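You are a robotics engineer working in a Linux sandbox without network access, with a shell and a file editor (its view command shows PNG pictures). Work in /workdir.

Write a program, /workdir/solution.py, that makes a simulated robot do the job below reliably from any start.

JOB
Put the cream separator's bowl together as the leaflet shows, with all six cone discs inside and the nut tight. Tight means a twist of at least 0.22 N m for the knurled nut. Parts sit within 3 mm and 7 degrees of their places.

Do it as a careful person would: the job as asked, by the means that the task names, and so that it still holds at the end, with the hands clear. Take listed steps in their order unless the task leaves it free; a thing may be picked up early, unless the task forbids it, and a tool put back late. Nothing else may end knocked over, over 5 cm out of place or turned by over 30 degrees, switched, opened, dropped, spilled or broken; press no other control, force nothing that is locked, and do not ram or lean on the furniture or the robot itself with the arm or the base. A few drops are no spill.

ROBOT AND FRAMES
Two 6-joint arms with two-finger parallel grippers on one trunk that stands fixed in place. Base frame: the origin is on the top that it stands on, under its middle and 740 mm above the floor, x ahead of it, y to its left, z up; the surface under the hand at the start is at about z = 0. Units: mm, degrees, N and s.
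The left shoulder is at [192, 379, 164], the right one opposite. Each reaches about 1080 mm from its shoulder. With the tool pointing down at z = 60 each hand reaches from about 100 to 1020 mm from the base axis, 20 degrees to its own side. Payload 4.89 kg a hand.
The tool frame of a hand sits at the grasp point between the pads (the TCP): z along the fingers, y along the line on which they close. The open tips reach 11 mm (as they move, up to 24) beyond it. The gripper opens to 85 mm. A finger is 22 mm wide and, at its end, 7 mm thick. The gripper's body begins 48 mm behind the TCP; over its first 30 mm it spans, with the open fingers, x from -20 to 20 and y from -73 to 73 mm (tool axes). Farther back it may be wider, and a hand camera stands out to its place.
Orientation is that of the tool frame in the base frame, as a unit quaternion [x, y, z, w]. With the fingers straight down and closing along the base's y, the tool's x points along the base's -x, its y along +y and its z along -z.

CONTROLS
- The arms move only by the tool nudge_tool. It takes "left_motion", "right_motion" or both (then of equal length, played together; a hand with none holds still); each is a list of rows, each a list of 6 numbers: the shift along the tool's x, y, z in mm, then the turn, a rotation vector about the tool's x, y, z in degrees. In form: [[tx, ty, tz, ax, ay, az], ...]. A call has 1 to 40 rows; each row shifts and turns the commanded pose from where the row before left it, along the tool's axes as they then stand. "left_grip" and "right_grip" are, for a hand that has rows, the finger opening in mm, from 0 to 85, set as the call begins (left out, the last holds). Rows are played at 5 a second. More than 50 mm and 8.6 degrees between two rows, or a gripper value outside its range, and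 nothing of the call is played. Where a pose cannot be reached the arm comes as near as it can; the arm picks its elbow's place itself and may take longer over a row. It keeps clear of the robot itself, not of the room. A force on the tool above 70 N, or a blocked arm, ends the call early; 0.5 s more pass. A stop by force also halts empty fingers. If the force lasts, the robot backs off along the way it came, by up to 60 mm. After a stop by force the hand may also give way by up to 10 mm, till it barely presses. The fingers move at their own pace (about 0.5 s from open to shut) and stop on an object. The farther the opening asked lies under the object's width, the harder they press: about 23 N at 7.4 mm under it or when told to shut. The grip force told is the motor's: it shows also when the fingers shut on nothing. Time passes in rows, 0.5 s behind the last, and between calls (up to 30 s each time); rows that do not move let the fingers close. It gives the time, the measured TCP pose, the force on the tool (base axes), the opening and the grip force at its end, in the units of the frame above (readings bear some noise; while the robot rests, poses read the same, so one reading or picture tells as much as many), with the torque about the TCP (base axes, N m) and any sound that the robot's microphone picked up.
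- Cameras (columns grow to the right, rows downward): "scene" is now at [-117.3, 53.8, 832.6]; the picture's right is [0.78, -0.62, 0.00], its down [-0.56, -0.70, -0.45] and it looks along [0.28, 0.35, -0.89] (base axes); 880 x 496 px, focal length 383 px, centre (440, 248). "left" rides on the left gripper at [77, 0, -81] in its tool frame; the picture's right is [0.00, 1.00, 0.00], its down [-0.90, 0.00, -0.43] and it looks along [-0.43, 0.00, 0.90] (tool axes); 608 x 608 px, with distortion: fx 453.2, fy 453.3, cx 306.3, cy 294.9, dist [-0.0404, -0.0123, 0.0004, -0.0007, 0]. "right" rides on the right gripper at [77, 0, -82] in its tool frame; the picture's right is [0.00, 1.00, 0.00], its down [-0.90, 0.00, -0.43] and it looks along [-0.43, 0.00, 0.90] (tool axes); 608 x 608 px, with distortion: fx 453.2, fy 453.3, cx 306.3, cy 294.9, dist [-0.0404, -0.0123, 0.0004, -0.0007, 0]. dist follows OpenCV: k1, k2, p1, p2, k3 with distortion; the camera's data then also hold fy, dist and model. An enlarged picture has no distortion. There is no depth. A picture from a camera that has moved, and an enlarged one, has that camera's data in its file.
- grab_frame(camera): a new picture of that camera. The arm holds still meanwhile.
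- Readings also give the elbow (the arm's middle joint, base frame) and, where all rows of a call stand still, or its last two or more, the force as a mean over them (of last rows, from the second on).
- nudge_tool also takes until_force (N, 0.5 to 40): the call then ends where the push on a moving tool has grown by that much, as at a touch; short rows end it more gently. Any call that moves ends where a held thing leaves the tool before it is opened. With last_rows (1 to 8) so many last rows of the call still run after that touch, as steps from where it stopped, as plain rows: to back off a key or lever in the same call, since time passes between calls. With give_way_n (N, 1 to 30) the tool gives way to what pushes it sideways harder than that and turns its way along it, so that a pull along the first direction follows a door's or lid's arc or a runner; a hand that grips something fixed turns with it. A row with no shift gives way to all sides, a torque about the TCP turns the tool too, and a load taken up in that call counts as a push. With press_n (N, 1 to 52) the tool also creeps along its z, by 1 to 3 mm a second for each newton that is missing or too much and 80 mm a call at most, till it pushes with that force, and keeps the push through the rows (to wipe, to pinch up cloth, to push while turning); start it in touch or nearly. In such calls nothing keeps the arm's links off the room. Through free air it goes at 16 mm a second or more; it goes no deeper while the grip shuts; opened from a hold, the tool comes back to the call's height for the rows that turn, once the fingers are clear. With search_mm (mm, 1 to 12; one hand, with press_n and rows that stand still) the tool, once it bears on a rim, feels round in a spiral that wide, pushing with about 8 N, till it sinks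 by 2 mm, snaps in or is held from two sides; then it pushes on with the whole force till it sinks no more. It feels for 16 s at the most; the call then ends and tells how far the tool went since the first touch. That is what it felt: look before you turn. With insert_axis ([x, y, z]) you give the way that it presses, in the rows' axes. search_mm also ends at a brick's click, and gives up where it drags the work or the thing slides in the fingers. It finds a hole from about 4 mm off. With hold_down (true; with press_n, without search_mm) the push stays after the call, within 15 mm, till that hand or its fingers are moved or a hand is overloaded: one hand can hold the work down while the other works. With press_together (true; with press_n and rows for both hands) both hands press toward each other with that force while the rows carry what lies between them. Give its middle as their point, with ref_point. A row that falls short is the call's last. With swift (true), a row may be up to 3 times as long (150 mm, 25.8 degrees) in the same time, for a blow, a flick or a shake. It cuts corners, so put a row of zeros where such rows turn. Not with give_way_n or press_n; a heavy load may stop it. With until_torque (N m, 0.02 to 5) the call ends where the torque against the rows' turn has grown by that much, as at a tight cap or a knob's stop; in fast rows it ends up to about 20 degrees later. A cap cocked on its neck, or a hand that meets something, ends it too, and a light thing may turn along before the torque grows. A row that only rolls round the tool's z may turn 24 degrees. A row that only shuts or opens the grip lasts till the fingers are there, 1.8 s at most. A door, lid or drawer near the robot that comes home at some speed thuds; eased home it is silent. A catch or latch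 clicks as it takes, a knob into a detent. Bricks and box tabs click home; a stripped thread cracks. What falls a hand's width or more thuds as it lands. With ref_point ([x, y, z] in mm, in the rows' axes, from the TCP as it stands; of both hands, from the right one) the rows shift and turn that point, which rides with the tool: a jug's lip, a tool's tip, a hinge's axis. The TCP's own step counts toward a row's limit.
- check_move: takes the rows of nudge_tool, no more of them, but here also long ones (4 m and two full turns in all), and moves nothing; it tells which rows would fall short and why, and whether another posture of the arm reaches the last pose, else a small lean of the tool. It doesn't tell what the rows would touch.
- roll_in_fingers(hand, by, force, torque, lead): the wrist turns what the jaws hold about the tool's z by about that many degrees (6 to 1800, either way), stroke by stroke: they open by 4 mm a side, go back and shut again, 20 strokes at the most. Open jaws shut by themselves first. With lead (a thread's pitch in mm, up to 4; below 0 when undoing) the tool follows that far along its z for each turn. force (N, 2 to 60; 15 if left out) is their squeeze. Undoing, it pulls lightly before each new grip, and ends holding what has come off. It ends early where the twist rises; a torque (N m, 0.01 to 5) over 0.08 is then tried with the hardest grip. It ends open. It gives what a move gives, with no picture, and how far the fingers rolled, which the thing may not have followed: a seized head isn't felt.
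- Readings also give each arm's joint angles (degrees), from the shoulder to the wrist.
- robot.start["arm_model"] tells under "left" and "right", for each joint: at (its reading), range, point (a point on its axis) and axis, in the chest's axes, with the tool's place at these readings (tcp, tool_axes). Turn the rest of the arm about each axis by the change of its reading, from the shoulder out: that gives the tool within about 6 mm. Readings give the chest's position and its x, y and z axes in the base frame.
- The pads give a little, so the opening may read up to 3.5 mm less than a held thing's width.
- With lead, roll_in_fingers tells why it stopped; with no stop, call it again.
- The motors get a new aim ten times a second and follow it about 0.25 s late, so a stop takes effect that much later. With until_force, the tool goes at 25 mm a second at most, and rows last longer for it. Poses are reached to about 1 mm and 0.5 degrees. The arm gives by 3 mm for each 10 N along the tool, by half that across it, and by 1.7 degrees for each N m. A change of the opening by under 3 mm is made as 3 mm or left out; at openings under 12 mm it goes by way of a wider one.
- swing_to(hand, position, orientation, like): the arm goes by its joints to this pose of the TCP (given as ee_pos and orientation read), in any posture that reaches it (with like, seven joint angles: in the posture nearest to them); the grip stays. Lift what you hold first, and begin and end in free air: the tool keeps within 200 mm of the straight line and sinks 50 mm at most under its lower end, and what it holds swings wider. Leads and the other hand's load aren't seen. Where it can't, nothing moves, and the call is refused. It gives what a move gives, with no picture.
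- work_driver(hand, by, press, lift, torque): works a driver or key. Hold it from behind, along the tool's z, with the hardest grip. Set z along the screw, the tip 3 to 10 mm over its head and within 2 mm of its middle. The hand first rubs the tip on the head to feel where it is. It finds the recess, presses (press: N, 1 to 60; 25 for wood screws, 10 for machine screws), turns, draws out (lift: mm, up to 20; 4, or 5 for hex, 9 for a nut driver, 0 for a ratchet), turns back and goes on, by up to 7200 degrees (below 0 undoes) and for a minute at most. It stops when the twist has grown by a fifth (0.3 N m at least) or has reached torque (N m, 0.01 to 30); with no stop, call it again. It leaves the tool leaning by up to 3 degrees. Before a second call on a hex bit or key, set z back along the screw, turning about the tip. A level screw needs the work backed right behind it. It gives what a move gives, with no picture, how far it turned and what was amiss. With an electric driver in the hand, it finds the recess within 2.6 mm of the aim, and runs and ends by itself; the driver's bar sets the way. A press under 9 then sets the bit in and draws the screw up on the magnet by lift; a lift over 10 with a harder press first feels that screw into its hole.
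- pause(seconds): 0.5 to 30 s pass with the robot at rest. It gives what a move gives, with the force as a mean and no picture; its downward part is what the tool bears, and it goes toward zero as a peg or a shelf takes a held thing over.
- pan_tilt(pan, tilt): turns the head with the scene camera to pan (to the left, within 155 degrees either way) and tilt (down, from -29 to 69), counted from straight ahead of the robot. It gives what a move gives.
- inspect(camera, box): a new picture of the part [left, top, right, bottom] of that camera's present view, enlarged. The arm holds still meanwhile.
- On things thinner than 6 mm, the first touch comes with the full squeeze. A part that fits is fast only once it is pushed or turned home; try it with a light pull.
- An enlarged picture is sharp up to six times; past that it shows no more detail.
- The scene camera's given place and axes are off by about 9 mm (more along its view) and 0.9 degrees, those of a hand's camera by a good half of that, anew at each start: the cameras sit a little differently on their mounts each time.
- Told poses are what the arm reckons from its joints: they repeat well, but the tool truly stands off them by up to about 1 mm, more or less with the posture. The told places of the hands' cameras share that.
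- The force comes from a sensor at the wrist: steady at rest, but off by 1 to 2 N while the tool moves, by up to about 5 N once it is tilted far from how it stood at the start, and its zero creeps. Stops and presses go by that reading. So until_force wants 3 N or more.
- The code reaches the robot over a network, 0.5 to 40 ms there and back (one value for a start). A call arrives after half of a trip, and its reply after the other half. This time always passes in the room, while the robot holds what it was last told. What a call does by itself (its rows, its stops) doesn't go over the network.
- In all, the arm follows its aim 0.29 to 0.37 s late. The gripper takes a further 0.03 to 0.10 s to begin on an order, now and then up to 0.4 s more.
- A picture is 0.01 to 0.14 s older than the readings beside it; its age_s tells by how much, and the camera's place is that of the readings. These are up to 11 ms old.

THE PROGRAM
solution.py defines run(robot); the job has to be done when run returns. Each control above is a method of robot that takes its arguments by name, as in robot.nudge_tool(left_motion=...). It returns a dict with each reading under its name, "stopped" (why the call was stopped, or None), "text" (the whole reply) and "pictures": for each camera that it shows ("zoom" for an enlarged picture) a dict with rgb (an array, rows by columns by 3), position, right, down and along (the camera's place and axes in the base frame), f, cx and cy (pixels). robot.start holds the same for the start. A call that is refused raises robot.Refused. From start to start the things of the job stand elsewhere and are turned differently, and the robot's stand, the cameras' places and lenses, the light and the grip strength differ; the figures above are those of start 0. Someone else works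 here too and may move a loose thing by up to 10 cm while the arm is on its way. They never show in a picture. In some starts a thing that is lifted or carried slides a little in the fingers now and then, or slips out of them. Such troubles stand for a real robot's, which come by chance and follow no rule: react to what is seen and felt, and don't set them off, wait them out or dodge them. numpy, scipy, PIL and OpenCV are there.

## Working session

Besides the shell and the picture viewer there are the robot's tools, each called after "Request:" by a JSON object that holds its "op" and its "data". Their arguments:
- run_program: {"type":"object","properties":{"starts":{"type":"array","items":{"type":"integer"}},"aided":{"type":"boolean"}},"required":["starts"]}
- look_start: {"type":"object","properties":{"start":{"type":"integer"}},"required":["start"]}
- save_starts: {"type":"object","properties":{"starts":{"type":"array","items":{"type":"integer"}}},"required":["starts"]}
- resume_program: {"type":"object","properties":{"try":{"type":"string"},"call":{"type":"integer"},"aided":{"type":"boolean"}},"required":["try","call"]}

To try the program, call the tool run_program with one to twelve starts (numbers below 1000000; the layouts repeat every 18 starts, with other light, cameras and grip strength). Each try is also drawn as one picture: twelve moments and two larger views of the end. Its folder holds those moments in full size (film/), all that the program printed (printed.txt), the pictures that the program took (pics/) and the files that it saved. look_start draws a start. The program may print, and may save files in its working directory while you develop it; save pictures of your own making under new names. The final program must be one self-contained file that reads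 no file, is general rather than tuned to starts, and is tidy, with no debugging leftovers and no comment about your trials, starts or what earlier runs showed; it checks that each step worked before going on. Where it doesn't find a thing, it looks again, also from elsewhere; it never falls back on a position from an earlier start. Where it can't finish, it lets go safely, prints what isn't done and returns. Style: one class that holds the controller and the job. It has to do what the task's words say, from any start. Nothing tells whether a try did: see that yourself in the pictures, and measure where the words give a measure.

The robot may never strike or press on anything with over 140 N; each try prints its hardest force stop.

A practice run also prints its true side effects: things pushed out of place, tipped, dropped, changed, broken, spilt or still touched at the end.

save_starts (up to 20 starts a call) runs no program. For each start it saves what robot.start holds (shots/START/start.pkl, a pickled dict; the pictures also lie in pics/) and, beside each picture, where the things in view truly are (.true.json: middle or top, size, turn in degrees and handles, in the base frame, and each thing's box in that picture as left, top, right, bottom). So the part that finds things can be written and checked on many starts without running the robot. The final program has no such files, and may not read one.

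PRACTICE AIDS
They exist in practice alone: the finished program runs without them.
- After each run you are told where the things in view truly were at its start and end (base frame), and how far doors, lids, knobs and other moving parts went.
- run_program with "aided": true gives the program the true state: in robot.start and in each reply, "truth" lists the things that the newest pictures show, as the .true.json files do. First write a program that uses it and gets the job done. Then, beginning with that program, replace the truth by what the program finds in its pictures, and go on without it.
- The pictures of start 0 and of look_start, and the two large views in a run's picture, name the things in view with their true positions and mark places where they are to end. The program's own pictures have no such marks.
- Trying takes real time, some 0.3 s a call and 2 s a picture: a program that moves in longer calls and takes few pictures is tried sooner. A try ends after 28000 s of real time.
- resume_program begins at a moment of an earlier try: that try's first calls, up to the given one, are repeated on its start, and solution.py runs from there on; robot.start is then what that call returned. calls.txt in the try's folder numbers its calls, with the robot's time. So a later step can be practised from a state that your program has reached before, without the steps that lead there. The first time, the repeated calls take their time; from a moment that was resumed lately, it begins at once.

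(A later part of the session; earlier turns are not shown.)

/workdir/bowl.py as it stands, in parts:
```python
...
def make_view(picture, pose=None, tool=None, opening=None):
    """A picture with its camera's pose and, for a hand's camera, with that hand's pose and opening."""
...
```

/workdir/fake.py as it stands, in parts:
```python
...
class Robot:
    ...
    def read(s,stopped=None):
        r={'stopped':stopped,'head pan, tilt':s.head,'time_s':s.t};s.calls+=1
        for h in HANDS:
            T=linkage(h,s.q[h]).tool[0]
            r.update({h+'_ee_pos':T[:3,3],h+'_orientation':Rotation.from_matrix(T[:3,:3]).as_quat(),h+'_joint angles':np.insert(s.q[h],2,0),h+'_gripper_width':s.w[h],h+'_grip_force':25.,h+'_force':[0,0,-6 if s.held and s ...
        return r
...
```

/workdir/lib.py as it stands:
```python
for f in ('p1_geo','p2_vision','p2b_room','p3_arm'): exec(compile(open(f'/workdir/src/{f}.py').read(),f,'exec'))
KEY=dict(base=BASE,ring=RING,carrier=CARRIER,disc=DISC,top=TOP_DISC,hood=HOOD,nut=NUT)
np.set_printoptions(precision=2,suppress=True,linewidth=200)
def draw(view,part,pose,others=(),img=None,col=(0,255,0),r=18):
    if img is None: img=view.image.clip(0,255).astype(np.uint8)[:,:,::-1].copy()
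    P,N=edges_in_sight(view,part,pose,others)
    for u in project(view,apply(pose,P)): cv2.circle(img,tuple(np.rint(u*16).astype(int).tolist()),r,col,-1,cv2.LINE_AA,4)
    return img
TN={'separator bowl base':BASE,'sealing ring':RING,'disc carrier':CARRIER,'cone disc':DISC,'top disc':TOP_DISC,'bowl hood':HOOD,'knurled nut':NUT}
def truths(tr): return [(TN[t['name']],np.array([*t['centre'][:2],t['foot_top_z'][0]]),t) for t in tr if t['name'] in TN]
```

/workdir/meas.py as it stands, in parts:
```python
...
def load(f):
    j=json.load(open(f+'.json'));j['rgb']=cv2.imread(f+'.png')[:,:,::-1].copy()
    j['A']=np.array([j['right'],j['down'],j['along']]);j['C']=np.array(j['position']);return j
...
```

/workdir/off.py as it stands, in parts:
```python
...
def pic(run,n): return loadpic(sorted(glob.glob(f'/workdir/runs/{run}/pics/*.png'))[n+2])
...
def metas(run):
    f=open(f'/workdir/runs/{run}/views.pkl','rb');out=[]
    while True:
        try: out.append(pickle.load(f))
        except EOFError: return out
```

Request:
{"op": "run_program", "data": {"starts": [256,257,258,259,260,264,268,269], "aided": true}}

```text
start 256: the program ran to its end; ended at 691 s after 341 calls; force stops 0; side effects: none; picture: runs/030_start256/film.png
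truly, at the start (base frame, mm): cone disc middle [345.0, 382.0, 36.0], turned -135.0 degrees; cone disc middle [413.0, 450.0, 36.0], turned -124.0 degrees; cone disc middle [481.0, 518.0, 36.0], turned -113.0 degrees; cone disc middle [413.0, 314.0, 36.0], turned -102.0 degrees; cone disc middle [481.0, 382.0, 36.0], turned -91.0 degrees; cone disc middle [549.0, 450.0, 36.0], turned -80.0 degrees; disc carrier middle [352.0, 157.0, 25.0], turned -45.0 degrees; top disc middle [129.0, 10.0, 17.0], turned 152.0 degrees; sealing ring middle [247.0, 118.0, 17.0], turned -133.0 degrees; bowl hood middle [81.0, 112.0, 36.0], turned 111.0 degrees; knurled nut middle [297.0, 205.0, 8.0], turned 75.0 degrees; leaflet middle [554.0, 81.0, 133.0], turned -125.0 degrees
truly, at the end (base frame, mm): separator bowl base middle [220.0, -19.0, 52.0], turned -12.0 degrees; cone disc middle [220.0, -19.0, 39.0], turned 117.0 degrees; cone disc middle [220.0, -20.0, 43.0], turned 117.0 degrees; sealing ring middle [220.0, -20.0, 16.0], turned 56.0 degrees; bowl hood middle [221.0, -18.0, 55.0], turned 151.0 degrees; knurled nut middle [220.0, -19.0, 98.0], turned -174.0 degrees; leaflet middle [554.0, 81.0, 133.0], turned -125.0 degrees
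[call 32] Step 1: the fingers shut on 14 mm, not on the sealing ring.
[call 39] Step 1: the fingers shut on 12 mm, not on the sealing ring.
[call 52] Step 1: the sealing ring stuck 41 mm above its place.
[call 59] Step 1: the sealing ring stuck 47 mm above its place.
The bowl is together and the nut is tight.
calls 341 pics 66 sim 690.9 real 1732 cpu 78 mem 267

start 257: the program ran to its end; ended at 631 s after 321 calls; force stops 0; side effects: none; picture: runs/030_start257/film.png
truly, at the start (base frame, mm): separator bowl base middle [342.0, 220.0, 52.0], turned -148.0 degrees; cone disc middle [345.0, 382.0, 36.0], turned -135.0 degrees; cone disc middle [413.0, 450.0, 36.0], turned -124.0 degrees; cone disc middle [481.0, 518.0, 36.0], turned -113.0 degrees; cone disc middle [413.0, 314.0, 36.0], turned -102.0 degrees; cone disc middle [481.0, 382.0, 36.0], turned -91.0 degrees; cone disc middle [549.0, 450.0, 36.0], turned -80.0 degrees; disc carrier middle [163.0, 175.0, 25.0], turned 104.0 degrees; sealing ring middle [247.0, 120.0, 17.0], turned -135.0 degrees; bowl hood middle [112.0, 57.0, 36.0], turned -14.0 degrees; knurled nut middle [199.0, -31.0, 8.0], turned 160.0 degrees; leaflet middle [505.0, 40.0, 133.0], turned -130.0 degrees
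truly, at the end (base frame, mm): separator bowl base middle [342.0, 220.0, 52.0], turned 169.0 degrees; cone disc middle [342.0, 221.0, 35.0], turned 134.0 degrees; cone disc middle [342.0, 220.0, 47.0], turned -165.0 degrees; cone disc middle [342.0, 220.0, 55.0], turned -165.0 degrees; cone disc middle [342.0, 220.0, 39.0], turned -165.0 degrees; cone disc middle [342.0, 220.0, 43.0], turned 135.0 degrees; cone disc middle [342.0, 220.0, 51.0], turned 136.0 degrees; sealing ring middle [342.0, 220.0, 16.0], turned 116.0 degrees; bowl hood middle [342.0, 220.0, 55.0], turned -29.0 degrees; knurled nut middle [342.0, 220.0, 98.0], turned -125.0 degrees; leaflet middle [505.0, 40.0, 133.0], turned -130.0 degrees
[call 165] Step 9: the fingers shut on 0 mm, not on the top disc.
The bowl is together and the nut is tight.
calls 321 pics 59 sim 630.8 real 1748 cpu 73 mem 270

start 258: the program ran to its end; ended at 661 s after 326 calls; force stops 0; side effects: none; picture: runs/030_start258/film.png
truly, at the start (base frame, mm): separator bowl base middle [311.0, 245.0, 52.0], turned -125.0 degrees; cone disc middle [345.0, 382.0, 36.0], turned -135.0 degrees; cone disc middle [413.0, 450.0, 36.0], turned -124.0 degrees; cone disc middle [481.0, 518.0, 36.0], turned -113.0 degrees; cone disc middle [413.0, 314.0, 36.0], turned -102.0 degrees; cone disc middle [481.0, 382.0, 36.0], turned -91.0 degrees; cone disc middle [549.0, 450.0, 36.0], turned -80.0 degrees; disc carrier middle [191.0, 380.0, 25.0], turned -154.0 degrees; top disc middle [82.0, 257.0, 17.0], turned -166.0 degrees; sealing ring middle [247.0, 120.0, 17.0], turned -135.0 degrees; bowl hood middle [186.0, 17.0, 36.0], turned 67.0 degrees; knurled nut middle [6.0, 177.0, 8.0], turned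 148.0 degrees; leaflet middle [534.0, 39.0, 133.0], turned -140.0 degrees
truly, at the end (base frame, mm): separator bowl base middle [313.0, 245.0, 52.0], turned -158.0 degrees; cone disc middle [312.0, 244.0, 35.0], turned 89.0 degrees; cone disc middle [312.0, 244.0, 43.0], turned -152.0 degrees; cone disc middle [312.0, 244.0, 51.0], turned -152.0 degrees; cone disc middle [312.0, 244.0, 55.0], turned 147.0 degrees; cone disc middle [312.0, 244.0, 39.0], turned -151.0 degrees; cone disc middle [312.0, 244.0, 47.0], turned 148.0 degrees; disc carrier middle [312.0, 244.0, 49.0], turned -152.0 degrees; sealing ring middle [312.0, 245.0, 16.0], turned -144.0 degrees; bowl hood middle [312.0, 244.0, 55.0], turned 116.0 degrees; knurled nut middle [313.0, 245.0, 98.0], turned -138.0 degrees; leaflet middle [534.0, 39.0, 133.0], turned -140.0 degrees
The bowl is together and the nut is tight.
calls 326 pics 68 sim 661.2 real 1740 cpu 107 mem 271

start 259: the program ran to its end; ended at 1858 s after 616 calls; force stops 1, the hardest at 70 N; side effects: none; picture: runs/030_start259/film.png
truly, at the start (base frame, mm): separator bowl base middle [282.0, 254.0, 52.0], turned -28.0 degrees; cone disc middle [345.0, 382.0, 36.0], turned -135.0 degrees; cone disc middle [413.0, 450.0, 36.0], turned -124.0 degrees; cone disc middle [481.0, 518.0, 36.0], turned -113.0 degrees; cone disc middle [413.0, 314.0, 36.0], turned -102.0 degrees; cone disc middle [481.0, 382.0, 36.0], turned -91.0 degrees; cone disc middle [549.0, 450.0, 36.0], turned -80.0 degrees; top disc middle [115.0, 169.0, 17.0], turned -116.0 degrees; sealing ring middle [247.0, 120.0, 17.0], turned -135.0 degrees; bowl hood middle [135.0, 9.0, 36.0], turned -162.0 degrees; knurled nut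 middle [20.0, 88.0, 8.0], turned -148.0 degrees; leaflet middle [504.0, 37.0, 133.0], turned -124.0 degrees
truly, at the end (base frame, mm): separator bowl base middle [282.0, 254.0, 52.0], turned -28.0 degrees; cone disc middle [282.0, 254.0, 35.0], turned 119.0 degrees; cone disc middle [282.0, 254.0, 47.0], turned -118.0 degrees; cone disc middle [282.0, 254.0, 55.0], turned -120.0 degrees; cone disc middle [282.0, 254.0, 39.0], turned -122.0 degrees; cone disc middle [282.0, 254.0, 43.0], turned -62.0 degrees; cone disc middle [282.0, 254.0, 51.0], turned 179.0 degrees; sealing ring middle [282.0, 255.0, 17.0], turned -149.0 degrees; bowl hood middle [283.0, 254.0, 55.0], turned -128.0 degrees; knurled nut middle [182.0, 188.0, 16.0], turned 20.0 degrees; leaflet middle [513.0, 30.0, 133.0], turned -131.0 degrees
[call 36] Step 1: the sealing ring slipped out of the fingers.
[call 47] Step 1: the sealing ring slipped out of the fingers.
[call 93] Step 1: the sealing ring is nowhere to be seen.
[call 106] Step 1: the right hand cannot get at the sealing ring.
[call 282] Step 11: the nut slipped out of the fingers.
[call 307] Step 11: the nut slipped out of the fingers.
[call 342] Step 11: the left hand was stopped in row 39 (left hand): the force on the tool passed its limit at 70 N (the readings are from after the stop); the commanded pose is now the measured one.
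[call 389] Step 11: the nut is nowhere to be seen.
[call 419] Step 11: no clear way for the left hand.
[call 431] Step 11: no clear way for the left hand.
[call 463] Step 11: no clear way for the left hand.
[call 504] Step 11: the nut is no longer where it was seen.
[call 529] Step 11: neither hand can get at the nut.
[call 566] Step 11: the left hand was stopped in row 3 (left hand): the held thing left the tool; the commanded pose is now the measured one.
[call 576] Step 11: neither hand can get at the nut.
[call 615] Step 11: the nut is no longer where it was seen.
Not done: nut
calls 616 pics 230 sim 1857.6 real 3126 cpu 743 mem 268

start 260: the program ran to its end; ended at 685 s after 330 calls; force stops 0; side effects: none; picture: runs/030_start260/film.png
truly, at the start (base frame, mm): cone disc middle [345.0, 382.0, 36.0], turned -135.0 degrees; cone disc middle [413.0, 450.0, 36.0], turned -124.0 degrees; cone disc middle [481.0, 518.0, 36.0], turned -113.0 degrees; cone disc middle [413.0, 314.0, 36.0], turned -102.0 degrees; cone disc middle [481.0, 382.0, 36.0], turned -91.0 degrees; cone disc middle [549.0, 450.0, 36.0], turned -80.0 degrees; disc carrier middle [282.0, 492.0, 25.0], turned -97.0 degrees; top disc middle [-26.0, 193.0, 17.0], turned 70.0 degrees; sealing ring middle [247.0, 120.0, 17.0], turned -135.0 degrees; bowl hood middle [118.0, 227.0, 36.0], turned -70.0 degrees; knurled nut middle [278.0, 246.0, 8.0], turned -26.0 degrees; leaflet middle [588.0, 142.0, 133.0], turned -139.0 degrees
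truly, at the end (base frame, mm): separator bowl base middle [103.0, 116.0, 52.0], turned -23.0 degrees; cone disc middle [103.0, 116.0, 35.0], turned 75.0 degrees; cone disc middle [103.0, 115.0, 47.0], turned 75.0 degrees; cone disc middle [103.0, 115.0, 43.0], turned 135.0 degrees; cone disc middle [103.0, 116.0, 51.0], turned 135.0 degrees; cone disc middle [103.0, 116.0, 55.0], turned 134.0 degrees; disc carrier middle [103.0, 115.0, 49.0], turned -45.0 degrees; sealing ring middle [104.0, 116.0, 16.0], turned -110.0 degrees; bowl hood middle [103.0, 116.0, 55.0], turned -160.0 degrees; knurled nut middle [103.0, 116.0, 98.0], turned 4.0 degrees
[call 83] Step 2: the disc carrier stuck 65 mm above its place.
The bowl is together and the nut is tight.
calls 330 pics 69 sim 684.7 real 1759 cpu 99 mem 277

start 264: the program ran to its end; ended at 591 s after 323 calls; force stops 0; side effects: none; picture: runs/030_start264/film.png
truly, at the start (base frame, mm): separator bowl base middle [290.0, 284.0, 52.0], turned -131.0 degrees; cone disc middle [345.0, 382.0, 36.0], turned -135.0 degrees; cone disc middle [413.0, 450.0, 36.0], turned -124.0 degrees; cone disc middle [481.0, 518.0, 36.0], turned -113.0 degrees; cone disc middle [413.0, 314.0, 36.0], turned -102.0 degrees; cone disc middle [481.0, 382.0, 36.0], turned -91.0 degrees; cone disc middle [549.0, 450.0, 36.0], turned -80.0 degrees; disc carrier middle [141.0, 253.0, 25.0], turned -73.0 degrees; top disc middle [349.0, 175.0, 17.0], turned -154.0 degrees; sealing ring middle [247.0, 120.0, 17.0], turned -135.0 degrees; bowl hood middle [161.0, -13.0, 36.0], turned 92.0 degrees; leaflet middle [506.0, 54.0, 133.0], turned -139.0 degrees
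truly, at the end (base frame, mm): separator bowl base middle [292.0, 287.0, 52.0], turned -173.0 degrees; cone disc middle [293.0, 287.0, 35.0], turned 108.0 degrees; cone disc middle [293.0, 287.0, 43.0], turned 168.0 degrees; cone disc middle [293.0, 288.0, 51.0], turned -133.0 degrees; cone disc middle [293.0, 288.0, 47.0], turned 167.0 degrees; cone disc middle [293.0, 288.0, 55.0], turned -133.0 degrees; sealing ring middle [292.0, 288.0, 16.0], turned 168.0 degrees; bowl hood middle [293.0, 288.0, 55.0], turned 44.0 degrees; knurled nut middle [292.0, 287.0, 98.0], turned 143.0 degrees; leaflet middle [506.0, 54.0, 133.0], turned -139.0 degrees
[call 70] Step 2: the disc carrier stuck 66 mm above its place.
The bowl is together and the nut is tight.
calls 323 pics 60 sim 590.6 real 1660 cpu 75 mem 269

start 268: the program ran to its end; ended at 742 s after 345 calls; force stops 0; side effects: none; picture: runs/030_start268/film.png
truly, at the start (base frame, mm): cone disc middle [345.0, 382.0, 36.0], turned -135.0 degrees; cone disc middle [413.0, 450.0, 36.0], turned -124.0 degrees; cone disc middle [481.0, 518.0, 36.0], turned -113.0 degrees; cone disc middle [413.0, 314.0, 36.0], turned -102.0 degrees; cone disc middle [481.0, 382.0, 36.0], turned -91.0 degrees; cone disc middle [549.0, 450.0, 36.0], turned -80.0 degrees; disc carrier middle [152.0, 313.0, 25.0], turned -86.0 degrees; top disc middle [289.0, 287.0, 17.0], turned -103.0 degrees; sealing ring middle [247.0, 120.0, 17.0], turned -135.0 degrees; bowl hood middle [181.0, -74.0, 36.0], turned -51.0 degrees; knurled nut middle [15.0, 278.0, 8.0], turned 152.0 degrees; leaflet middle [520.0, 85.0, 133.0], turned -129.0 degrees
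truly, at the end (base frame, mm): separator bowl base middle [121.0, 183.0, 52.0], turned 163.0 degrees; cone disc middle [121.0, 182.0, 35.0], turned 107.0 degrees; cone disc middle [122.0, 182.0, 43.0], turned 168.0 degrees; cone disc middle [122.0, 182.0, 39.0], turned 167.0 degrees; cone disc middle [122.0, 182.0, 51.0], turned 167.0 degrees; cone disc middle [121.0, 182.0, 55.0], turned -133.0 degrees; sealing ring middle [121.0, 182.0, 16.0], turned 19.0 degrees; bowl hood middle [122.0, 183.0, 55.0], turned 180.0 degrees; knurled nut middle [121.0, 183.0, 98.0], turned 10.0 degrees; leaflet middle [520.0, 85.0, 133.0], turned -129.0 degrees
The bowl is together and the nut is tight.
calls 345 pics 67 sim 742.0 real 1910 cpu 98 mem 270

start 269: the program ran to its end; ended at 851 s after 212 calls; force stops 0; side effects: none; picture: runs/030_start269/film.png
truly, at the start (base frame, mm): separator bowl base middle [157.0, 283.0, 52.0], turned -150.0 degrees; cone disc middle [310.0, 346.0, 36.0], turned -135.0 degrees; cone disc middle [378.0, 414.0, 36.0], turned -124.0 degrees; cone disc middle [445.0, 482.0, 36.0], turned -113.0 degrees; cone disc middle [378.0, 279.0, 36.0], turned -102.0 degrees; cone disc middle [445.0, 346.0, 36.0], turned -91.0 degrees; cone disc middle [513.0, 414.0, 36.0], turned -80.0 degrees; disc carrier middle [248.0, 217.0, 25.0], turned 96.0 degrees; top disc middle [101.0, 137.0, 17.0], turned 13.0 degrees; sealing ring middle [212.0, 85.0, 17.0], turned -135.0 degrees; bowl hood middle [131.0, -62.0, 36.0], turned -134.0 degrees; knurled nut middle [-26.0, 105.0, 8.0], turned -128.0 degrees; leaflet middle [442.0, -26.0, 133.0], turned -140.0 degrees
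truly, at the end (base frame, mm): separator bowl base middle [80.0, -161.0, 52.0], turned 110.0 degrees; cone disc middle [80.0, -161.0, 35.0], turned -101.0 degrees; cone disc middle [319.0, 160.0, 10.0], turned -41.0 degrees; cone disc middle [99.0, 42.0, 10.0], turned 40.0 degrees; cone disc middle [81.0, -161.0, 39.0], turned -99.0 degrees; cone disc middle [81.0, -161.0, 43.0], turned -99.0 degrees; cone disc middle [241.0, 200.0, 10.0], turned -140.0 degrees; disc carrier middle [81.0, -161.0, 49.0], turned -160.0 degrees; top disc middle [101.0, 137.0, 17.0], turned 13.0 degrees; sealing ring middle [80.0, -161.0, 17.0], turned 60.0 degrees; bowl hood middle [131.0, -62.0, 36.0], turned -134.0 degrees; knurled nut middle [-26.0, 105.0, 8.0], turned -128.0 degrees; leaflet middle [442.0, -26.0, 133.0], turned -140.0 degrees
[call 124] Step 6: no clear way for the left hand.
[call 126] Step 6: no clear way for the left hand.
[call 157] Step 6: no clear way for the left hand.
[call 159] Step 6: no clear way for the left hand.
[call 174] Step 6: no clear way for the left hand.
[call 176] Step 6: no clear way for the left hand.
[call 178] Step 6: no clear way for the left hand.
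[call 180] Step 6: no clear way for the left hand.
[call 197] Step 6: no clear way for the left hand.
[call 199] Step 6: no clear way for the left hand.
[call 201] Step 6: no clear way for the left hand.
[call 203] Step 6: no clear way for the left hand.
Not done: cone disc, cone disc, cone disc, top disc, hood, nut
calls 212 pics 49 sim 851.0 real 1770 cpu 431 mem 269
```

```bash
cd /workdir; grep -n "STEP\|TAKE\|TROUBLE\|CALIB\|MOUNT\|PLAN" runs/030_start269/log.txt | cut -c1-200 | head -90
```

```text
7:STEP 1 sealing ring call 6
23:PLAN right True [[40, 20, 74, 94, 90, 40], [68, 9, 97, 106, 90, -61]] 0.0s
36:TAKE right sealing ring [210.5  87.9  14. ]
37:CALIBRATE right
44:PLAN left True [[-9, -21, 107, 86, 90, 108], [96, -12, 30, 18, 90, 0]] 0.0s
97:MOUNT [-1.8 -0.1  0. ] [-0.11, -0.19, 0.16]
109:PLAN right False [[65, 36, 71, 62, 94, -4], [65, 35, 67, 57, 94, -3], [52, 50, 50, 72, 53, 48]] 0.4s
131:STEP 2 disc carrier call 54
132:TAKE right base [156.6 283.7   0. ]
151:TAKE right disc carrier [248.8 217.5   0. ]
184:STEP 3 cone disc call 81
185:TAKE right cone disc [310.1 348.2  27. ]
220:STEP 4 cone disc call 95
221:TAKE right cone disc [378. 279.  27.]
256:STEP 5 cone disc call 109
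257:TAKE right cone disc [447.8 348.9  27. ]
292:STEP 6 cone disc call 123
293:TAKE left cone disc [513.2 415.3  27. ]
294:CALIBRATE left
295:PLAN left False [[96, -12, 31, 18, 90, 0], [80, -12, 30, 18, 90, 9], [75, 14, 98, 112, 90, 9]] 0.2s
296:PLAN right True None 8.5s
297:PLAN left True [[96, -12, 31, 18, 90, 0], [96, -12, 30, 18, 90, 0]] 0.0s
299:PLAN left False [[96, -12, 31, 18, 90, 0], [80, -12, 30, 18, 90, 0], [75, 14, 98, 112, 90, 9]] 0.2s
300:PLAN right True None 8.1s
301:TROUBLE no clear way for the left hand | truth [('separator', [80.0, -161.0, 52.0], 0), ('cone disc', [80.0, -161.0, 35.0], 0), ('cone disc', [378.0, 414.0, 36.0], 0), ('cone disc', [445.0, 482.0,
303:STEP 6 cone disc call 125
304:TAKE left cone disc [513.2 415.3  27. ]
305:CALIBRATE left
306:PLAN left False [[96, -12, 31, 18, 90, 0], [80, -12, 30, 18, 90, 0], [75, 14, 98, 112, 90, 9]] 0.3s
307:PLAN right True None 9.2s
308:PLAN left True [[96, -12, 31, 18, 90, 0], [96, -12, 30, 18, 90, 0]] 0.0s
310:PLAN left False [[96, -12, 30, 18, 90, 0], [80, -12, 30, 18, 90, 7], [75, 14, 98, 112, 90, 9]] 0.3s
311:PLAN right True None 7.9s
312:TROUBLE no clear way for the left hand | truth [('separator', [80.0, -161.0, 52.0], 0), ('cone disc', [80.0, -161.0, 35.0], 0), ('cone disc', [378.0, 414.0, 36.0], 0), ('cone disc', [445.0, 482.0,
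314:STEP 6 cone disc call 127
315:TAKE left cone disc [513.2 415.3  27. ]
316:CALIBRATE left
317:PLAN left False [[96, -12, 30, 18, 90, 0], [80, -12, 30, 18, 90, 0], [66, 1, 112, 114, 90, 30]] 0.2s
318:PLAN right True None 8.2s
319:PLAN right True None 8.5s
320:PLAN right True [[54, -39, 138, 99, 90, -57], [83, 21, 72, 93, 90, -16], [100, 26, 56, 82, 90, 0]] 0.1s
323:PLAN left True [[96, -12, 30, 18, 90, 0], [64, -12, 30, 18, 90, 18], [63, 5, 90, 95, 90, 30], [66, 1, 112, 114, 90, 30]] 0.2s
381:MOUNT [-4.2  0.4  1.2] [0.04, 0.16, -0.03]
382:PLAN right True None 0.6s
383:PLAN right True None 0.7s
384:PLAN left True None 6.9s
385:PLAN left True [[65, -2, 105, 103, 90, -145], [48, -12, 30, 18, 90, -27], [144, -12, 30, 18, 90, 0]] 0.7s
388:PLAN left False [[144, -12, 30, 18, 90, 0], [80, -12, 30, 18, 90, 143], [-17, -1, 121, 120, 90, 143]] 0.4s
389:PLAN right True None 12.5s
390:PLAN right True None 8.3s
391:PLAN right True [[100, 26, 56, 82, 90, 0], [72, 6, 103, 109, 90, 0], [65, -32, 135, 103, 90, 0]] 0.3s
406:PLAN left False [[-16, 0, 122, 122, 90, 124], [55, 1, 92, 93, 90, 70], [69, 15, 98, 113, 90, 70], [69, 17, 101, 118, 90, 70]] 0.2s
407:PLAN right True None 4.9s
408:PLAN right True None 6.3s
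409:PLAN left True [[-16, 0, 122, 122, 90, 124], [64, -12, 30, 18, 90, 0]] 0.0s
412:PLAN right True None 6.0s
413:PLAN right True None 7.4s
414:TROUBLE no clear way for the left hand | truth [('separator', [80.0, -161.0, 52.0], 0), ('cone disc', [80.0, -161.0, 35.0], 0), ('cone disc', [378.0, 414.0, 36.0], 0), ('cone disc', [445.0, 482.0,
416:STEP 6 cone disc call 158
417:PLAN right True None 7.1s
418:PLAN left True [[64, -12, 30, 18, 90, 0], [64, -12, 30, 18, 90, 0]] 0.0s
420:PLAN right True None 6.6s
421:TROUBLE no clear way for the left hand | truth [('separator', [80.0, -161.0, 52.0], 0), ('cone disc', [80.0, -161.0, 35.0], 0), ('cone disc', [378.0, 414.0, 36.0], 0), ('cone disc', [445.0, 482.0,
432:STEP 6 cone disc call 167
433:TAKE left cone disc [377.9 416.6  27. ]
445:PLAN left False [[-24, -22, 139, 116, 90, -8], [63, 7, 103, 110, 90, 98], [69, 12, 107, 120, 90, 110]] 0.2s
446:PLAN right True None 4.8s
447:PLAN right True None 4.5s
448:PLAN left True [[-24, -22, 139, 116, 90, -8], [-144, -30, 90, 60, 90, 0]] 0.0s
450:PLAN left False [[-144, -30, 90, 60, 90, 0], [63, 5, 90, 95, 90, 110], [69, 12, 107, 120, 90, 110]] 0.3s
451:PLAN right True None 5.6s
452:PLAN right True None 4.9s
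453:TROUBLE no clear way for the left hand | truth [('separator', [80.0, -161.0, 52.0], 0), ('cone disc', [80.0, -161.0, 35.0], 0), ('cone disc', [378.0, 414.0, 36.0], 0), ('cone disc', [445.0, 482.0,
455:STEP 6 cone disc call 175
456:PLAN left False [[-144, -30, 90, 60, 90, 0], [63, 5, 90, 95, 90, 51], [70, 20, 98, 117, 90, 51]] 0.2s
457:PLAN right True None 6.0s
458:PLAN right True None 5.8s
459:PLAN left True [[-144, -30, 90, 60, 90, 0], [-144, -30, 90, 60, 90, 0]] 0.0s
461:PLAN left False [[-144, -30, 90, 60, 90, 0], [53, 1, 104, 106, 90, 0], [70, 10, 103, 113, 90, 4], [70, 20, 98, 117, 90, 51]] 0.2s
462:PLAN right True None 4.8s
463:PLAN right True None 5.6s
464:TROUBLE no clear way for the left hand | truth [('separator', [80.0, -161.0, 52.0], 0), ('cone disc', [80.0, -161.0, 35.0], 0), ('cone disc', [378.0, 414.0, 36.0], 0), ('cone disc', [445.0, 482.0,
466:STEP 6 cone disc call 177
467:PLAN left False [[-144, -30, 90, 60, 90, 0], [53, 1, 104, 106, 90, 0], [80, 21, 96, 117, 90, -60]] 0.3s
468:PLAN right True None 4.7s
469:PLAN right True None 5.6s
470:PLAN left True [[-144, -30, 90, 60, 90, 0], [-144, -30, 90, 60, 90, 0]] 0.0s
472:PLAN left False [[-145, -30, 90, 60, 90, -1], [53, 1, 104, 106, 90, -22], [80, 21, 96, 117, 90, -60]] 0.3s
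473:PLAN right True None 6.2s
474:PLAN right True None 6.1s
```

View /workdir/runs/030_start269/film.png

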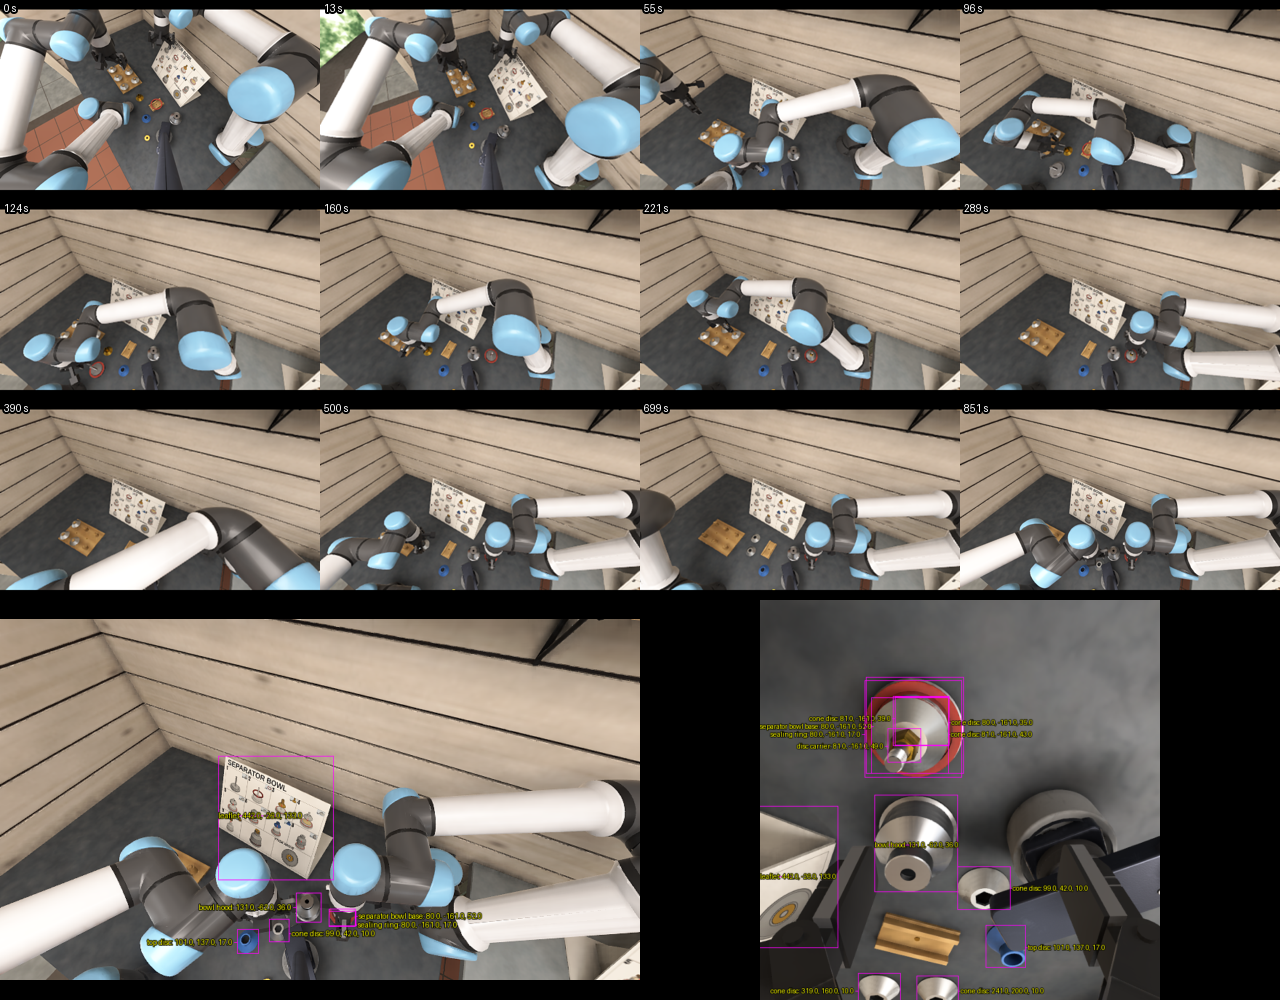

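```bash
cd /workdir; awk '/^STEP 11/{f=1} f' runs/030_start259/log.txt | grep -v "      fit\|NOTE\|scene" | cut -c1-230 | head -100
```

```text
STEP 11 nut call 276
TAKE right nut [20.2 88.5  0. ]
  #277 t767.6 (5) r rows11  [53.2, 145.0, 149.8] [  74.   26.   85.   86.   84. -167.] F [1.5, 0.8, 0.6] Tz -0.08 w 47.6 0.1  
  #278 pic83 (1) right 
LOCATE nut [20.1 88.2  0. ] lean 0.0 yaw -0.0 | err [ 0.1  0.2 -0.5] tilt 0 
  #279 t769.9 (3) r rows6  [23.9, 93.9, 66.0] [  76.   24.  101.  101.   83. -166.] F [1.2, 0.9, 0.8] Tz -0.06 w 47.6 0.0  
  #280 t772.2 (3) r rows1 {'until_force': 5} [24.4, 94.3, 24.4] [  76.   28.  103.  106.   83. -166.] F [1.1, 0.4, 1.2] Tz -0.07 w 47.6 0.0  
  #281 t774.1 (4) r rows2  [24.5, 94.7, 26.0] [  76.   28.  102.  106.   84. -166.] F [1.7, -0.1, 4.5] Tz -0.08 w 31.3 27.5  
  #282 t775.9 (4) r rows7  [23.6, 94.5, 151.6] [  76.   19.   95.   89.   83. -166.] F [1.5, 0.6, 0.1] Tz -0.1 w 0.0 24.3 row 7 (right hand): the held thing left the tool 
TROUBLE the nut slipped out of the fingers | truth [('separator', [282.0, 254.0, 52.0], 0), ('cone disc', [282.0, 254.0, 35.0], 0), ('cone disc', [282.0, 254.0, 47.0], 0), ('cone disc', [282.0, 254.0, 55.0], 0), ('cone disc', [282
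  #283 t777.1 (1) r rows2  [23.6, 94.5, 151.5] [  76.   19.   95.   89.   83. -166.] F [1.7, 0.8, 0.3] Tz -0.1 w 11.9 0.0  
  #284 t778.2 (1) r rows2  [23.7, 94.3, 190.0] [  76.   17.   91.   84.   83. -166.] F [1.5, 0.7, 0.3] Tz -0.08 w 11.9 0.0  
STEP 11 nut call 284
  #285 pan_tilt {'pan': 20, 'tilt': 63} None
TAKE left nut [ 25.3 103.6   0. ]
PLAN right True [[76, 17, 91, 84, 83, -166], [41, -32, 114, 82, 90, 0]] 0.0s
  #287 t788.2 (9) r rows33  [170.1, -144.9, 335.8] [ 41. -32. 114.  82.  90.  -0.] F [1.4, 1.0, 0.1] Tz -0.01 w 11.9 0.0  
  #288 t791.9 (4) l rows15  [23.7, 101.2, 150.4] [ 71. -23. 138. 115.  90.   1.] F [-0.8, -0.5, 0.3] Tz -0.01 w 49.0 0.1  
  #289 t792.7 (1) l rows1  [24.8, 103.9, 149.5] [ 71. -23. 138. 114.  90.   2.] F [-1.1, -0.8, -0.4] Tz -0.04 w 49.0 0.1  
  #290 pic85 (1) left 
LOCATE nut [16.8 88.   0. ] lean 0.0 yaw 0.0 | err [-0.2  0.  -0.5] tilt 0 
  #291 t797.5 (5) l rows18  [19.4, 92.3, 67.9] [ 62. -18. 153. 140.  76. -68.] F [-0.6, 0.9, 0.4] Tz 0.0 w 49.0 0.0  
  #292 t799.8 (3) l rows1 {'until_force': 5} [19.7, 91.4, 26.2] [ 62.  -8. 156. 154.  76. -68.] F [0.2, -0.4, 0.6] Tz -0.04 w 49.0 0.0  
  #293 t801.7 (3) l rows2  [19.7, 91.5, 26.2] [ 62.  -8. 156. 154.  76. -68.] F [0.5, -0.2, 0.1] Tz -0.04 w 33.7 29.9  
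  #294 t804.4 (5) l rows7  [19.8, 91.6, 152.2] [ 62. -30. 143. 119.  76. -68.] F [-0.5, -0.3, -1.0] Tz -0.05 w 31.6 29.7  
  #295 t807.0 (6) l rows9  [64.8, 100.6, 152.5] [  53.  -24.  137.  106.   77. -118.] F [-0.7, -0.2, -0.7] Tz -0.02 w 31.6 29.9  
  #296 pic86 (1) left 
LOAD moved [-0.3 -0.2 -0.7] [-0.4  0.1  0. ] nut [ 60.1  99.8 125.5] lean 0.2 yaw -39.9 | err [-0.9 -0.2 -1. ] tilt 0 
  #297 t808.3 (3) l rows2  [64.6, 100.6, 153.4] [  53.  -24.  137.  106.   77. -118.] F [-0.8, -1.0, -1.0] Tz -0.05 w 31.6 29.7  
  #298 t814.3 (13) l rows3 {'until_force': 5} [64.7, 100.2, 26.2] [  53.   -6.  150.  136.   77. -118.] F [-1.4, -1.2, 1.1] Tz -0.04 w 31.6 29.4 row 3 (left hand): TOUCH 
  #299 t815.6 (2) l rows2  [64.7, 100.2, 26.2] [  53.   -6.  150.  136.   77. -118.] F [-1.5, -1.1, 1.1] Tz -0.04 w 45.9 0.0  
  #300 t817.2 (2) l rows5  [63.8, 99.9, 190.3] [  53.  -26.  132.   99.   77. -118.] F [-0.8, 0.1, -0.7] Tz -0.02 w 45.9 0.0  
TAKE left nut [60.  99.4  0. ]
  #301 t819.2 (2) l rows5  [59.5, 99.3, 150.1] [ 66. -23. 138. 115.  90. -94.] F [-0.2, -0.4, -0.4] Tz -0.02 w 49.0 0.0  
  #302 pic87 (1) left 
LOCATE nut [61.5 99.8  0. ] lean 0.0 yaw -39.6 | err [ 0.5  0.8 -0.5] tilt 0 
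  #303 t821.2 (2) l rows5  [61.0, 100.3, 68.2] [ 65. -13. 146. 133.  90. -94.] F [-1.4, -0.8, 1.0] Tz -0.02 w 49.0 0.0  
  #304 t823.5 (3) l rows1 {'until_force': 5} [60.8, 100.1, 26.6] [ 65.  -5. 150. 144.  90. -94.] F [-0.9, -1.1, 0.2] Tz -0.01 w 49.0 0.1  
  #305 t825.4 (3) l rows2  [61.3, 100.4, 26.6] [ 65.  -5. 150. 144.  90. -94.] F [-0.8, -0.6, 0.6] Tz -0.03 w 33.3 30.2  
  #306 t827.5 (4) l rows7  [61.4, 100.3, 152.5] [ 65. -23. 137. 114.  90. -94.] F [-0.2, 0.2, -2.0] Tz -0.04 w 33.3 29.9  
  #307 t833.8 (13) l rows40  [183.0, 183.6, 158.9] [ 32. -36. 142. 106.  90.  29.] F [-0.6, -1.3, 0.3] Tz -0.01 w 0.0 22.7 row 30 (left hand): the held thing left the tool ['heard: thud']
TROUBLE the nut slipped out of the fingers | truth [('separator', [282.0, 254.0, 52.0], 0), ('cone disc', [282.0, 254.0, 35.0], 0), ('cone disc', [282.0, 254.0, 47.0], 0), ('cone disc', [282.0, 254.0, 55.0], 0), ('cone disc', [282
  #308 t835.1 (2) l rows2  [183.0, 183.7, 158.9] [ 32. -36. 142. 106.  90.  29.] F [-0.7, -1.5, 0.1] Tz -0.02 w 11.9 0.1  
  #309 t836.1 (1) l rows2  [183.3, 183.8, 190.3] [ 32. -37. 138. 100.  90.  29.] F [-0.3, -0.5, -0.6] Tz -0.04 w 11.9 0.0  
STEP 11 nut call 309
  #311 pan_tilt {'pan': -20, 'tilt': 52} None
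  #313 pan_tilt {'pan': 20, 'tilt': 63} None
  #315 pan_tilt {'pan': 60, 'tilt': 52} None
  #317 t849.2 (7) l rows17  [235.2, 175.4, 377.0] [ 28. -30. 107.  77.  90. 126.] F [-1.1, -0.2, -0.4] Tz -0.05 w 11.9 0.1  
  #318 pic92 (1) left 
  #319 pan_tilt {'pan': 20, 'tilt': 63} None
PLAN left False [[28, -30, 107, 77, 90, 126], [76, -31, 109, 79, 90, 112], [99, -20, 102, 82, 90, 103]] 0.2s
  #322 t859.0 (7) l rows19  [-126.2, 102.2, 378.4] [ 99. -20. 102.  82.  90. 103.] F [-0.3, -0.4, -0.5] Tz -0.03 w 11.9 0.2  
  #323 pic95 (1) left 
  #324 pan_tilt {'pan': -20, 'tilt': 52} None
PLAN right False [[41, -32, 114, 82, 90, 0], [58, 0, 95, 96, 90, -53], [67, 22, 63, 85, 90, -53]] 0.1s
PLAN left True [[99, -20, 102, 82, 90, 103], [96, -30, 90, 60, 90, 103], [96, -12, 30, 18, 90, 0]] 0.2s
  #327 t869.5 (7) l rows19  [-86.6, 301.7, 710.7] [ 96. -12.  30.  18.  90.   0.] F [-0.9, -1.2, -0.7] Tz -0.04 w 11.9 0.1  
  #328 t874.2 (5) r rows20  [184.7, 232.6, 348.0] [ 68.  22.  63.  86.  90. -53.] F [0.7, 0.2, 0.5] Tz -0.03 w 11.9 0.1  
  #329 pic98 (1) right 
  #330 t880.2 (7) r rows17  [-191.2, 219.1, 361.2] [100.  26.  56.  82.  90. -13.] F [1.7, 0.0, -0.7] Tz -0.02 w 11.9 0.1  
  #331 pic99 (1) right 
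  #333 pan_tilt {'pan': 20, 'tilt': 63} None
PLAN left True [[96, -12, 30, 18, 90, 0], [112, -12, 30, 18, 90, 0]] 0.0s
  #335 t887.0 (4) l rows5  [-113.9, 346.7, 710.6] [112. -12.  30.  18.  90.  -0.] F [-0.5, -1.2, -1.3] Tz -0.02 w 11.9 0.0  
  #336 t890.1 (4) r rows12  [232.7, 376.6, 288.5] [ 68.  50.  27.  76.  90. -14.] F [0.3, 0.4, 0.1] Tz 0.0 w 11.9 0.0  
  #337 pic102 (1) right 
PLAN right True None 10.1s
PLAN right True [[68, 50, 27, 76, 90, -14], [48, -7, 102, 95, 90, -14], [41, -32, 114, 82, 90, 0]] 0.2s
  #338 t908.1 (19) r rows28  [171.2, -145.2, 335.4] [ 41. -32. 114.  82.  90.  -1.] F [1.1, 0.8, -0.1] Tz -0.02 w 11.9 0.1  
  #339 t912.4 (5) l rows18  [-200.4, 467.4, 486.1] [160. -30.  90.  60.  90.  79.] F [0.2, -0.8, 0.4] Tz 0.0 w 11.9 0.0  
  #340 t913.2 (1) l rows1  [-198.8, 469.1, 486.2] [160. -30.  90.  60.  90.  79.] F [-0.7, -0.4, 1.0] Tz -0.02 w 11.9 0.0  
  #341 pic103 (1) left 
PLAN left False [[160, -30, 90, 60, 90, 79], [68, -21, 100, 79, 90, 37], [38, 5, 80, 85, 90, 30], [32, 21, 74, 95, 90, -16]] 0.3s
  #342 t924.2 (12) l rows39  [529.3, -34.9, 289.3] [ 32.  21.  74.  94.  90. -13.] F [-1.3, -0.2, 1.1] Tz -0.01 w 11.9 0.0 row 39 (left hand): the force on the tool passed its limit at 70 N (the readings are from after the stop) [
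TROUBLE the left hand was stopped in row 39 (left hand): the force on the tool passed its limit at 70 N (the readings are from after the stop); the commanded pose is now the measured one | truth [('separator', [282.0, 254.0, 52.0]
  #343 t925.3 (1) l rows2  [529.3, -35.4, 289.3] [ 32.  21.  74.  94.  89. -13.] F [-0.4, -0.6, 0.0] Tz -0.03 w 11.9 0.2  ['stops so far: 1, the hardest at 70 N']
STEP 11 nut call 343
  #346 pan_tilt {'pan': -20, 'tilt': 52} None
PLAN right False [[41, -32, 114, 82, 90, -1], [48, -4, 99, 95, 90, -53], [67, 22, 63, 85, 90, -53]] 0.2s
PLAN left True [[32, 21, 74, 94, 89, -13], [38, 5, 80, 85, 90, -13], [57, -8, 99, 91, 90, -12], [80, -12, 30, 18, 90, 0]] 0.6s
  #350 t940.7 (12) l rows31  [-49.5, 265.9, 709.4] [ 81. -12.  30.  18.  90.   1.] F [-0.2, -1.3, 0.3] Tz -0.04 w 11.9 0.0  ['stops so far: 1, the hardest at 70 N']
  #351 t945.3 (5) r rows20  [185.4, 232.7, 347.5] [ 68.  22.  63.  86.  90. -54.] F [1.6, -0.6, 0.6] Tz -0.01 w 11.9 0.1  ['stops so far: 1, the hardest at 70 N']
  #352 pic109 (1) right 
  #353 pan_tilt {'pan': 20, 'tilt': 63} None
  #355 pan_tilt {'pan': 60, 'tilt': 52} None
  #357 pan_tilt {'pan': -20, 'tilt': 52} None
PLAN left True [[81, -12, 30, 18, 90, 1], [128, -12, 30, 18, 90, 0]] 0.0s
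  #359 t958.3 (5) l rows12  [-127.9, 397.8, 710.0] [128. -12.  30.  18.  90.   0.] F [-0.3, -1.1, 0.4] Tz -0.02 w 11.9 0.1  ['stops so far: 1, the hardest at 70 N']
  #360 t963.6 (6) r rows23  [-191.4, 217.9, 361.7] [100.  26.  56.  82.  90. 130.] F [0.6, 0.6, -0.1] Tz 0.0 w 11.9 0.1  ['stops so far: 1, the hardest at 70 N']
  #361 t964.4 (1) r rows1  [-191.5, 220.1, 359.8] [100.  26.  55.  81.  90. 131.] F [1.3, 0.1, 0.2] Tz -0.01 w 11.9 0.0  ['stops so far: 1, the hardest at 70 N']
  #362 pic113 (1) right 
  #363 pan_tilt {'pan': 20, 'tilt': 63} None
  #365 t974.1 (8) r rows25  [10.0, 289.6, 336.5] [ 83.  30.  54.  83.  90. -36.] F [0.9, 0.7, 0.6] Tz -0.01 w 11.9 0.0  ['stops so far: 1, the hardest at 70 N']
  #366 pic115 (1) right 
PLAN right True None 9.5s
PLAN right True [[83, 30, 54, 83, 90, -36], [45, -26, 115, 89, 90, -36], [41, -32, 114, 82, 90, 0]] 0.2s
  #368 t992.3 (18) r rows27  [170.3, -144.6, 335.4] [ 41. -32. 114.  83.  90.  -0.] F [1.6, 1.0, -0.4] Tz -0.02 w 11.9 0.0  ['stops so far: 1, the hardest at 70 N']
  #369 t1001.0 (10) l rows40  [368.1, 466.2, 370.7] [-34. -29. 108.  79.  90.  87.] F [-0.6, -0.3, -0.3] Tz -0.02 w 11.9 0.1  ['stops so far: 1, the hardest at 70 N']
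  #370 t1002.2 (1) l rows3  [356.8, 507.5, 347.8] [-42. -30. 111.  82.  90.  92.] F [-0.6, -0.4, -0.1] Tz -0.02 w 11.9 0.2  ['stops so far: 1, the hardest at 70 N']
```

View /workdir/runs/030_start259/film.png

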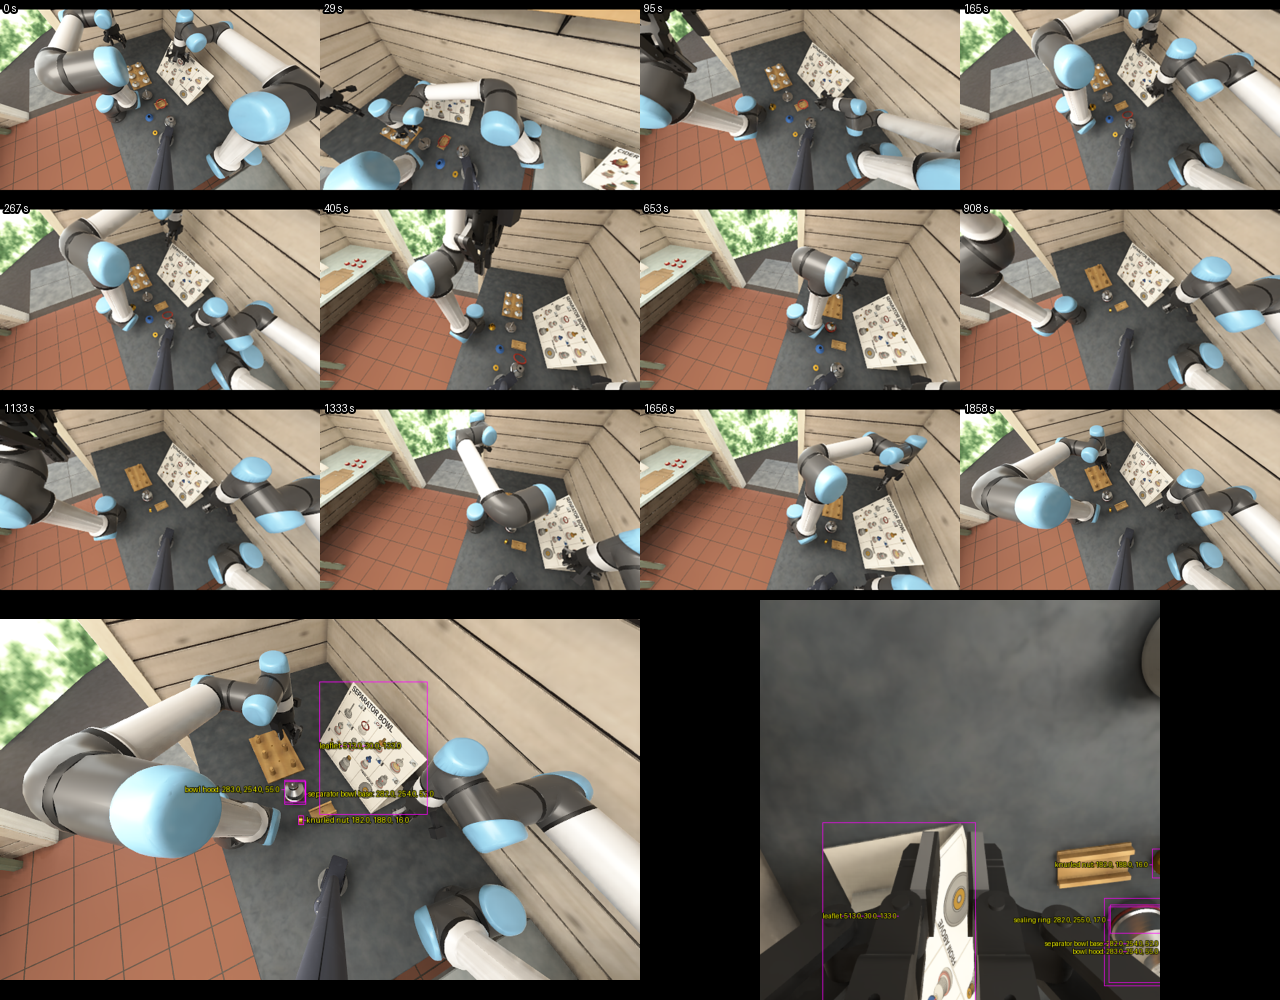

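```bash
cd /workdir; cat > surv.py <<'E'
# survey(run) from a real run's first pictures
import sys,re
exec(open('/workdir/lib.py').read())
from off import *
def survey(run):
    M=metas(run);views=[make_view(pic(run,m['n'])) for m in M[:3]]
    rd=json.load(open(f'/workdir/runs/{run}/q0.json')) if False else None
    return M,views
E
ls runs/030_start259 | head; ls runs/030_start259/pics | head; head -12 runs/030_start259/log.txt | cut -c1-250; head -5 runs/030_start259/calls.txt | cut -c1-400; cat runs/030_start259/pics/000_left.json | head -50
```

```text
calls.txt
film
film.png
log.txt
pics
printed.txt
solution.py
views.pkl
000_left.json
000_left.png
000_right.json
000_right.png
000_scene.json
000_scene.png
002_scene.json
002_scene.png
004_scene.json
004_scene.png
  #1 pan_tilt {'pan': -20, 'tilt': 52} None
  #2 pic1 (1) scene None
  #3 pan_tilt {'pan': 60, 'tilt': 52} None
  #4 pic2 (1) scene None
  #5 pan_tilt {'pan': 20, 'tilt': 63} None
  #6 pic3 (1) scene None
STEP 1 sealing ring call 6
  #7 pic4 (3) scene [368, 204, 634, 354]
NOTE top(121,185,0)0.96 seal(253,139,14)0.89 hood(142,28,0)0.88 nut(29,104,0)0.81 base(287,272,0)0.76 missing ['disc carrier', 'cone disc']
  #8 pic5 (3) scene [307, 285, 573, 435]
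NOTE top(121,185,0)0.96 seal(253,139,14)0.89 hood(142,28,0)0.88 nut(29,104,0)0.84 base(287,272,0)0.76 missing ['disc carrier', 'cone disc']
  #9 pan_tilt {'pan': -20, 'tilt': 52} None
1 1.7 s pan_tilt
2 1.7 s grab_frame
3 3.6 s pan_tilt
4 3.7 s grab_frame
5 5.2 s pan_tilt
{"position": [386.6, 521.1, 364.1], "right": [-0.0002, 1.0, 0.0002], "down": [0.9023, 0.0001, 0.4311], "along": [0.4311, 0.0002, -0.9023], "f": 453.2, "cx": 306.3, "cy": 294.9, "fy": 453.3, "dist": [-0.0404, -0.0123, 0.0004, -0.0007, 0], "model": "radial", "age_s": 0.133}
```

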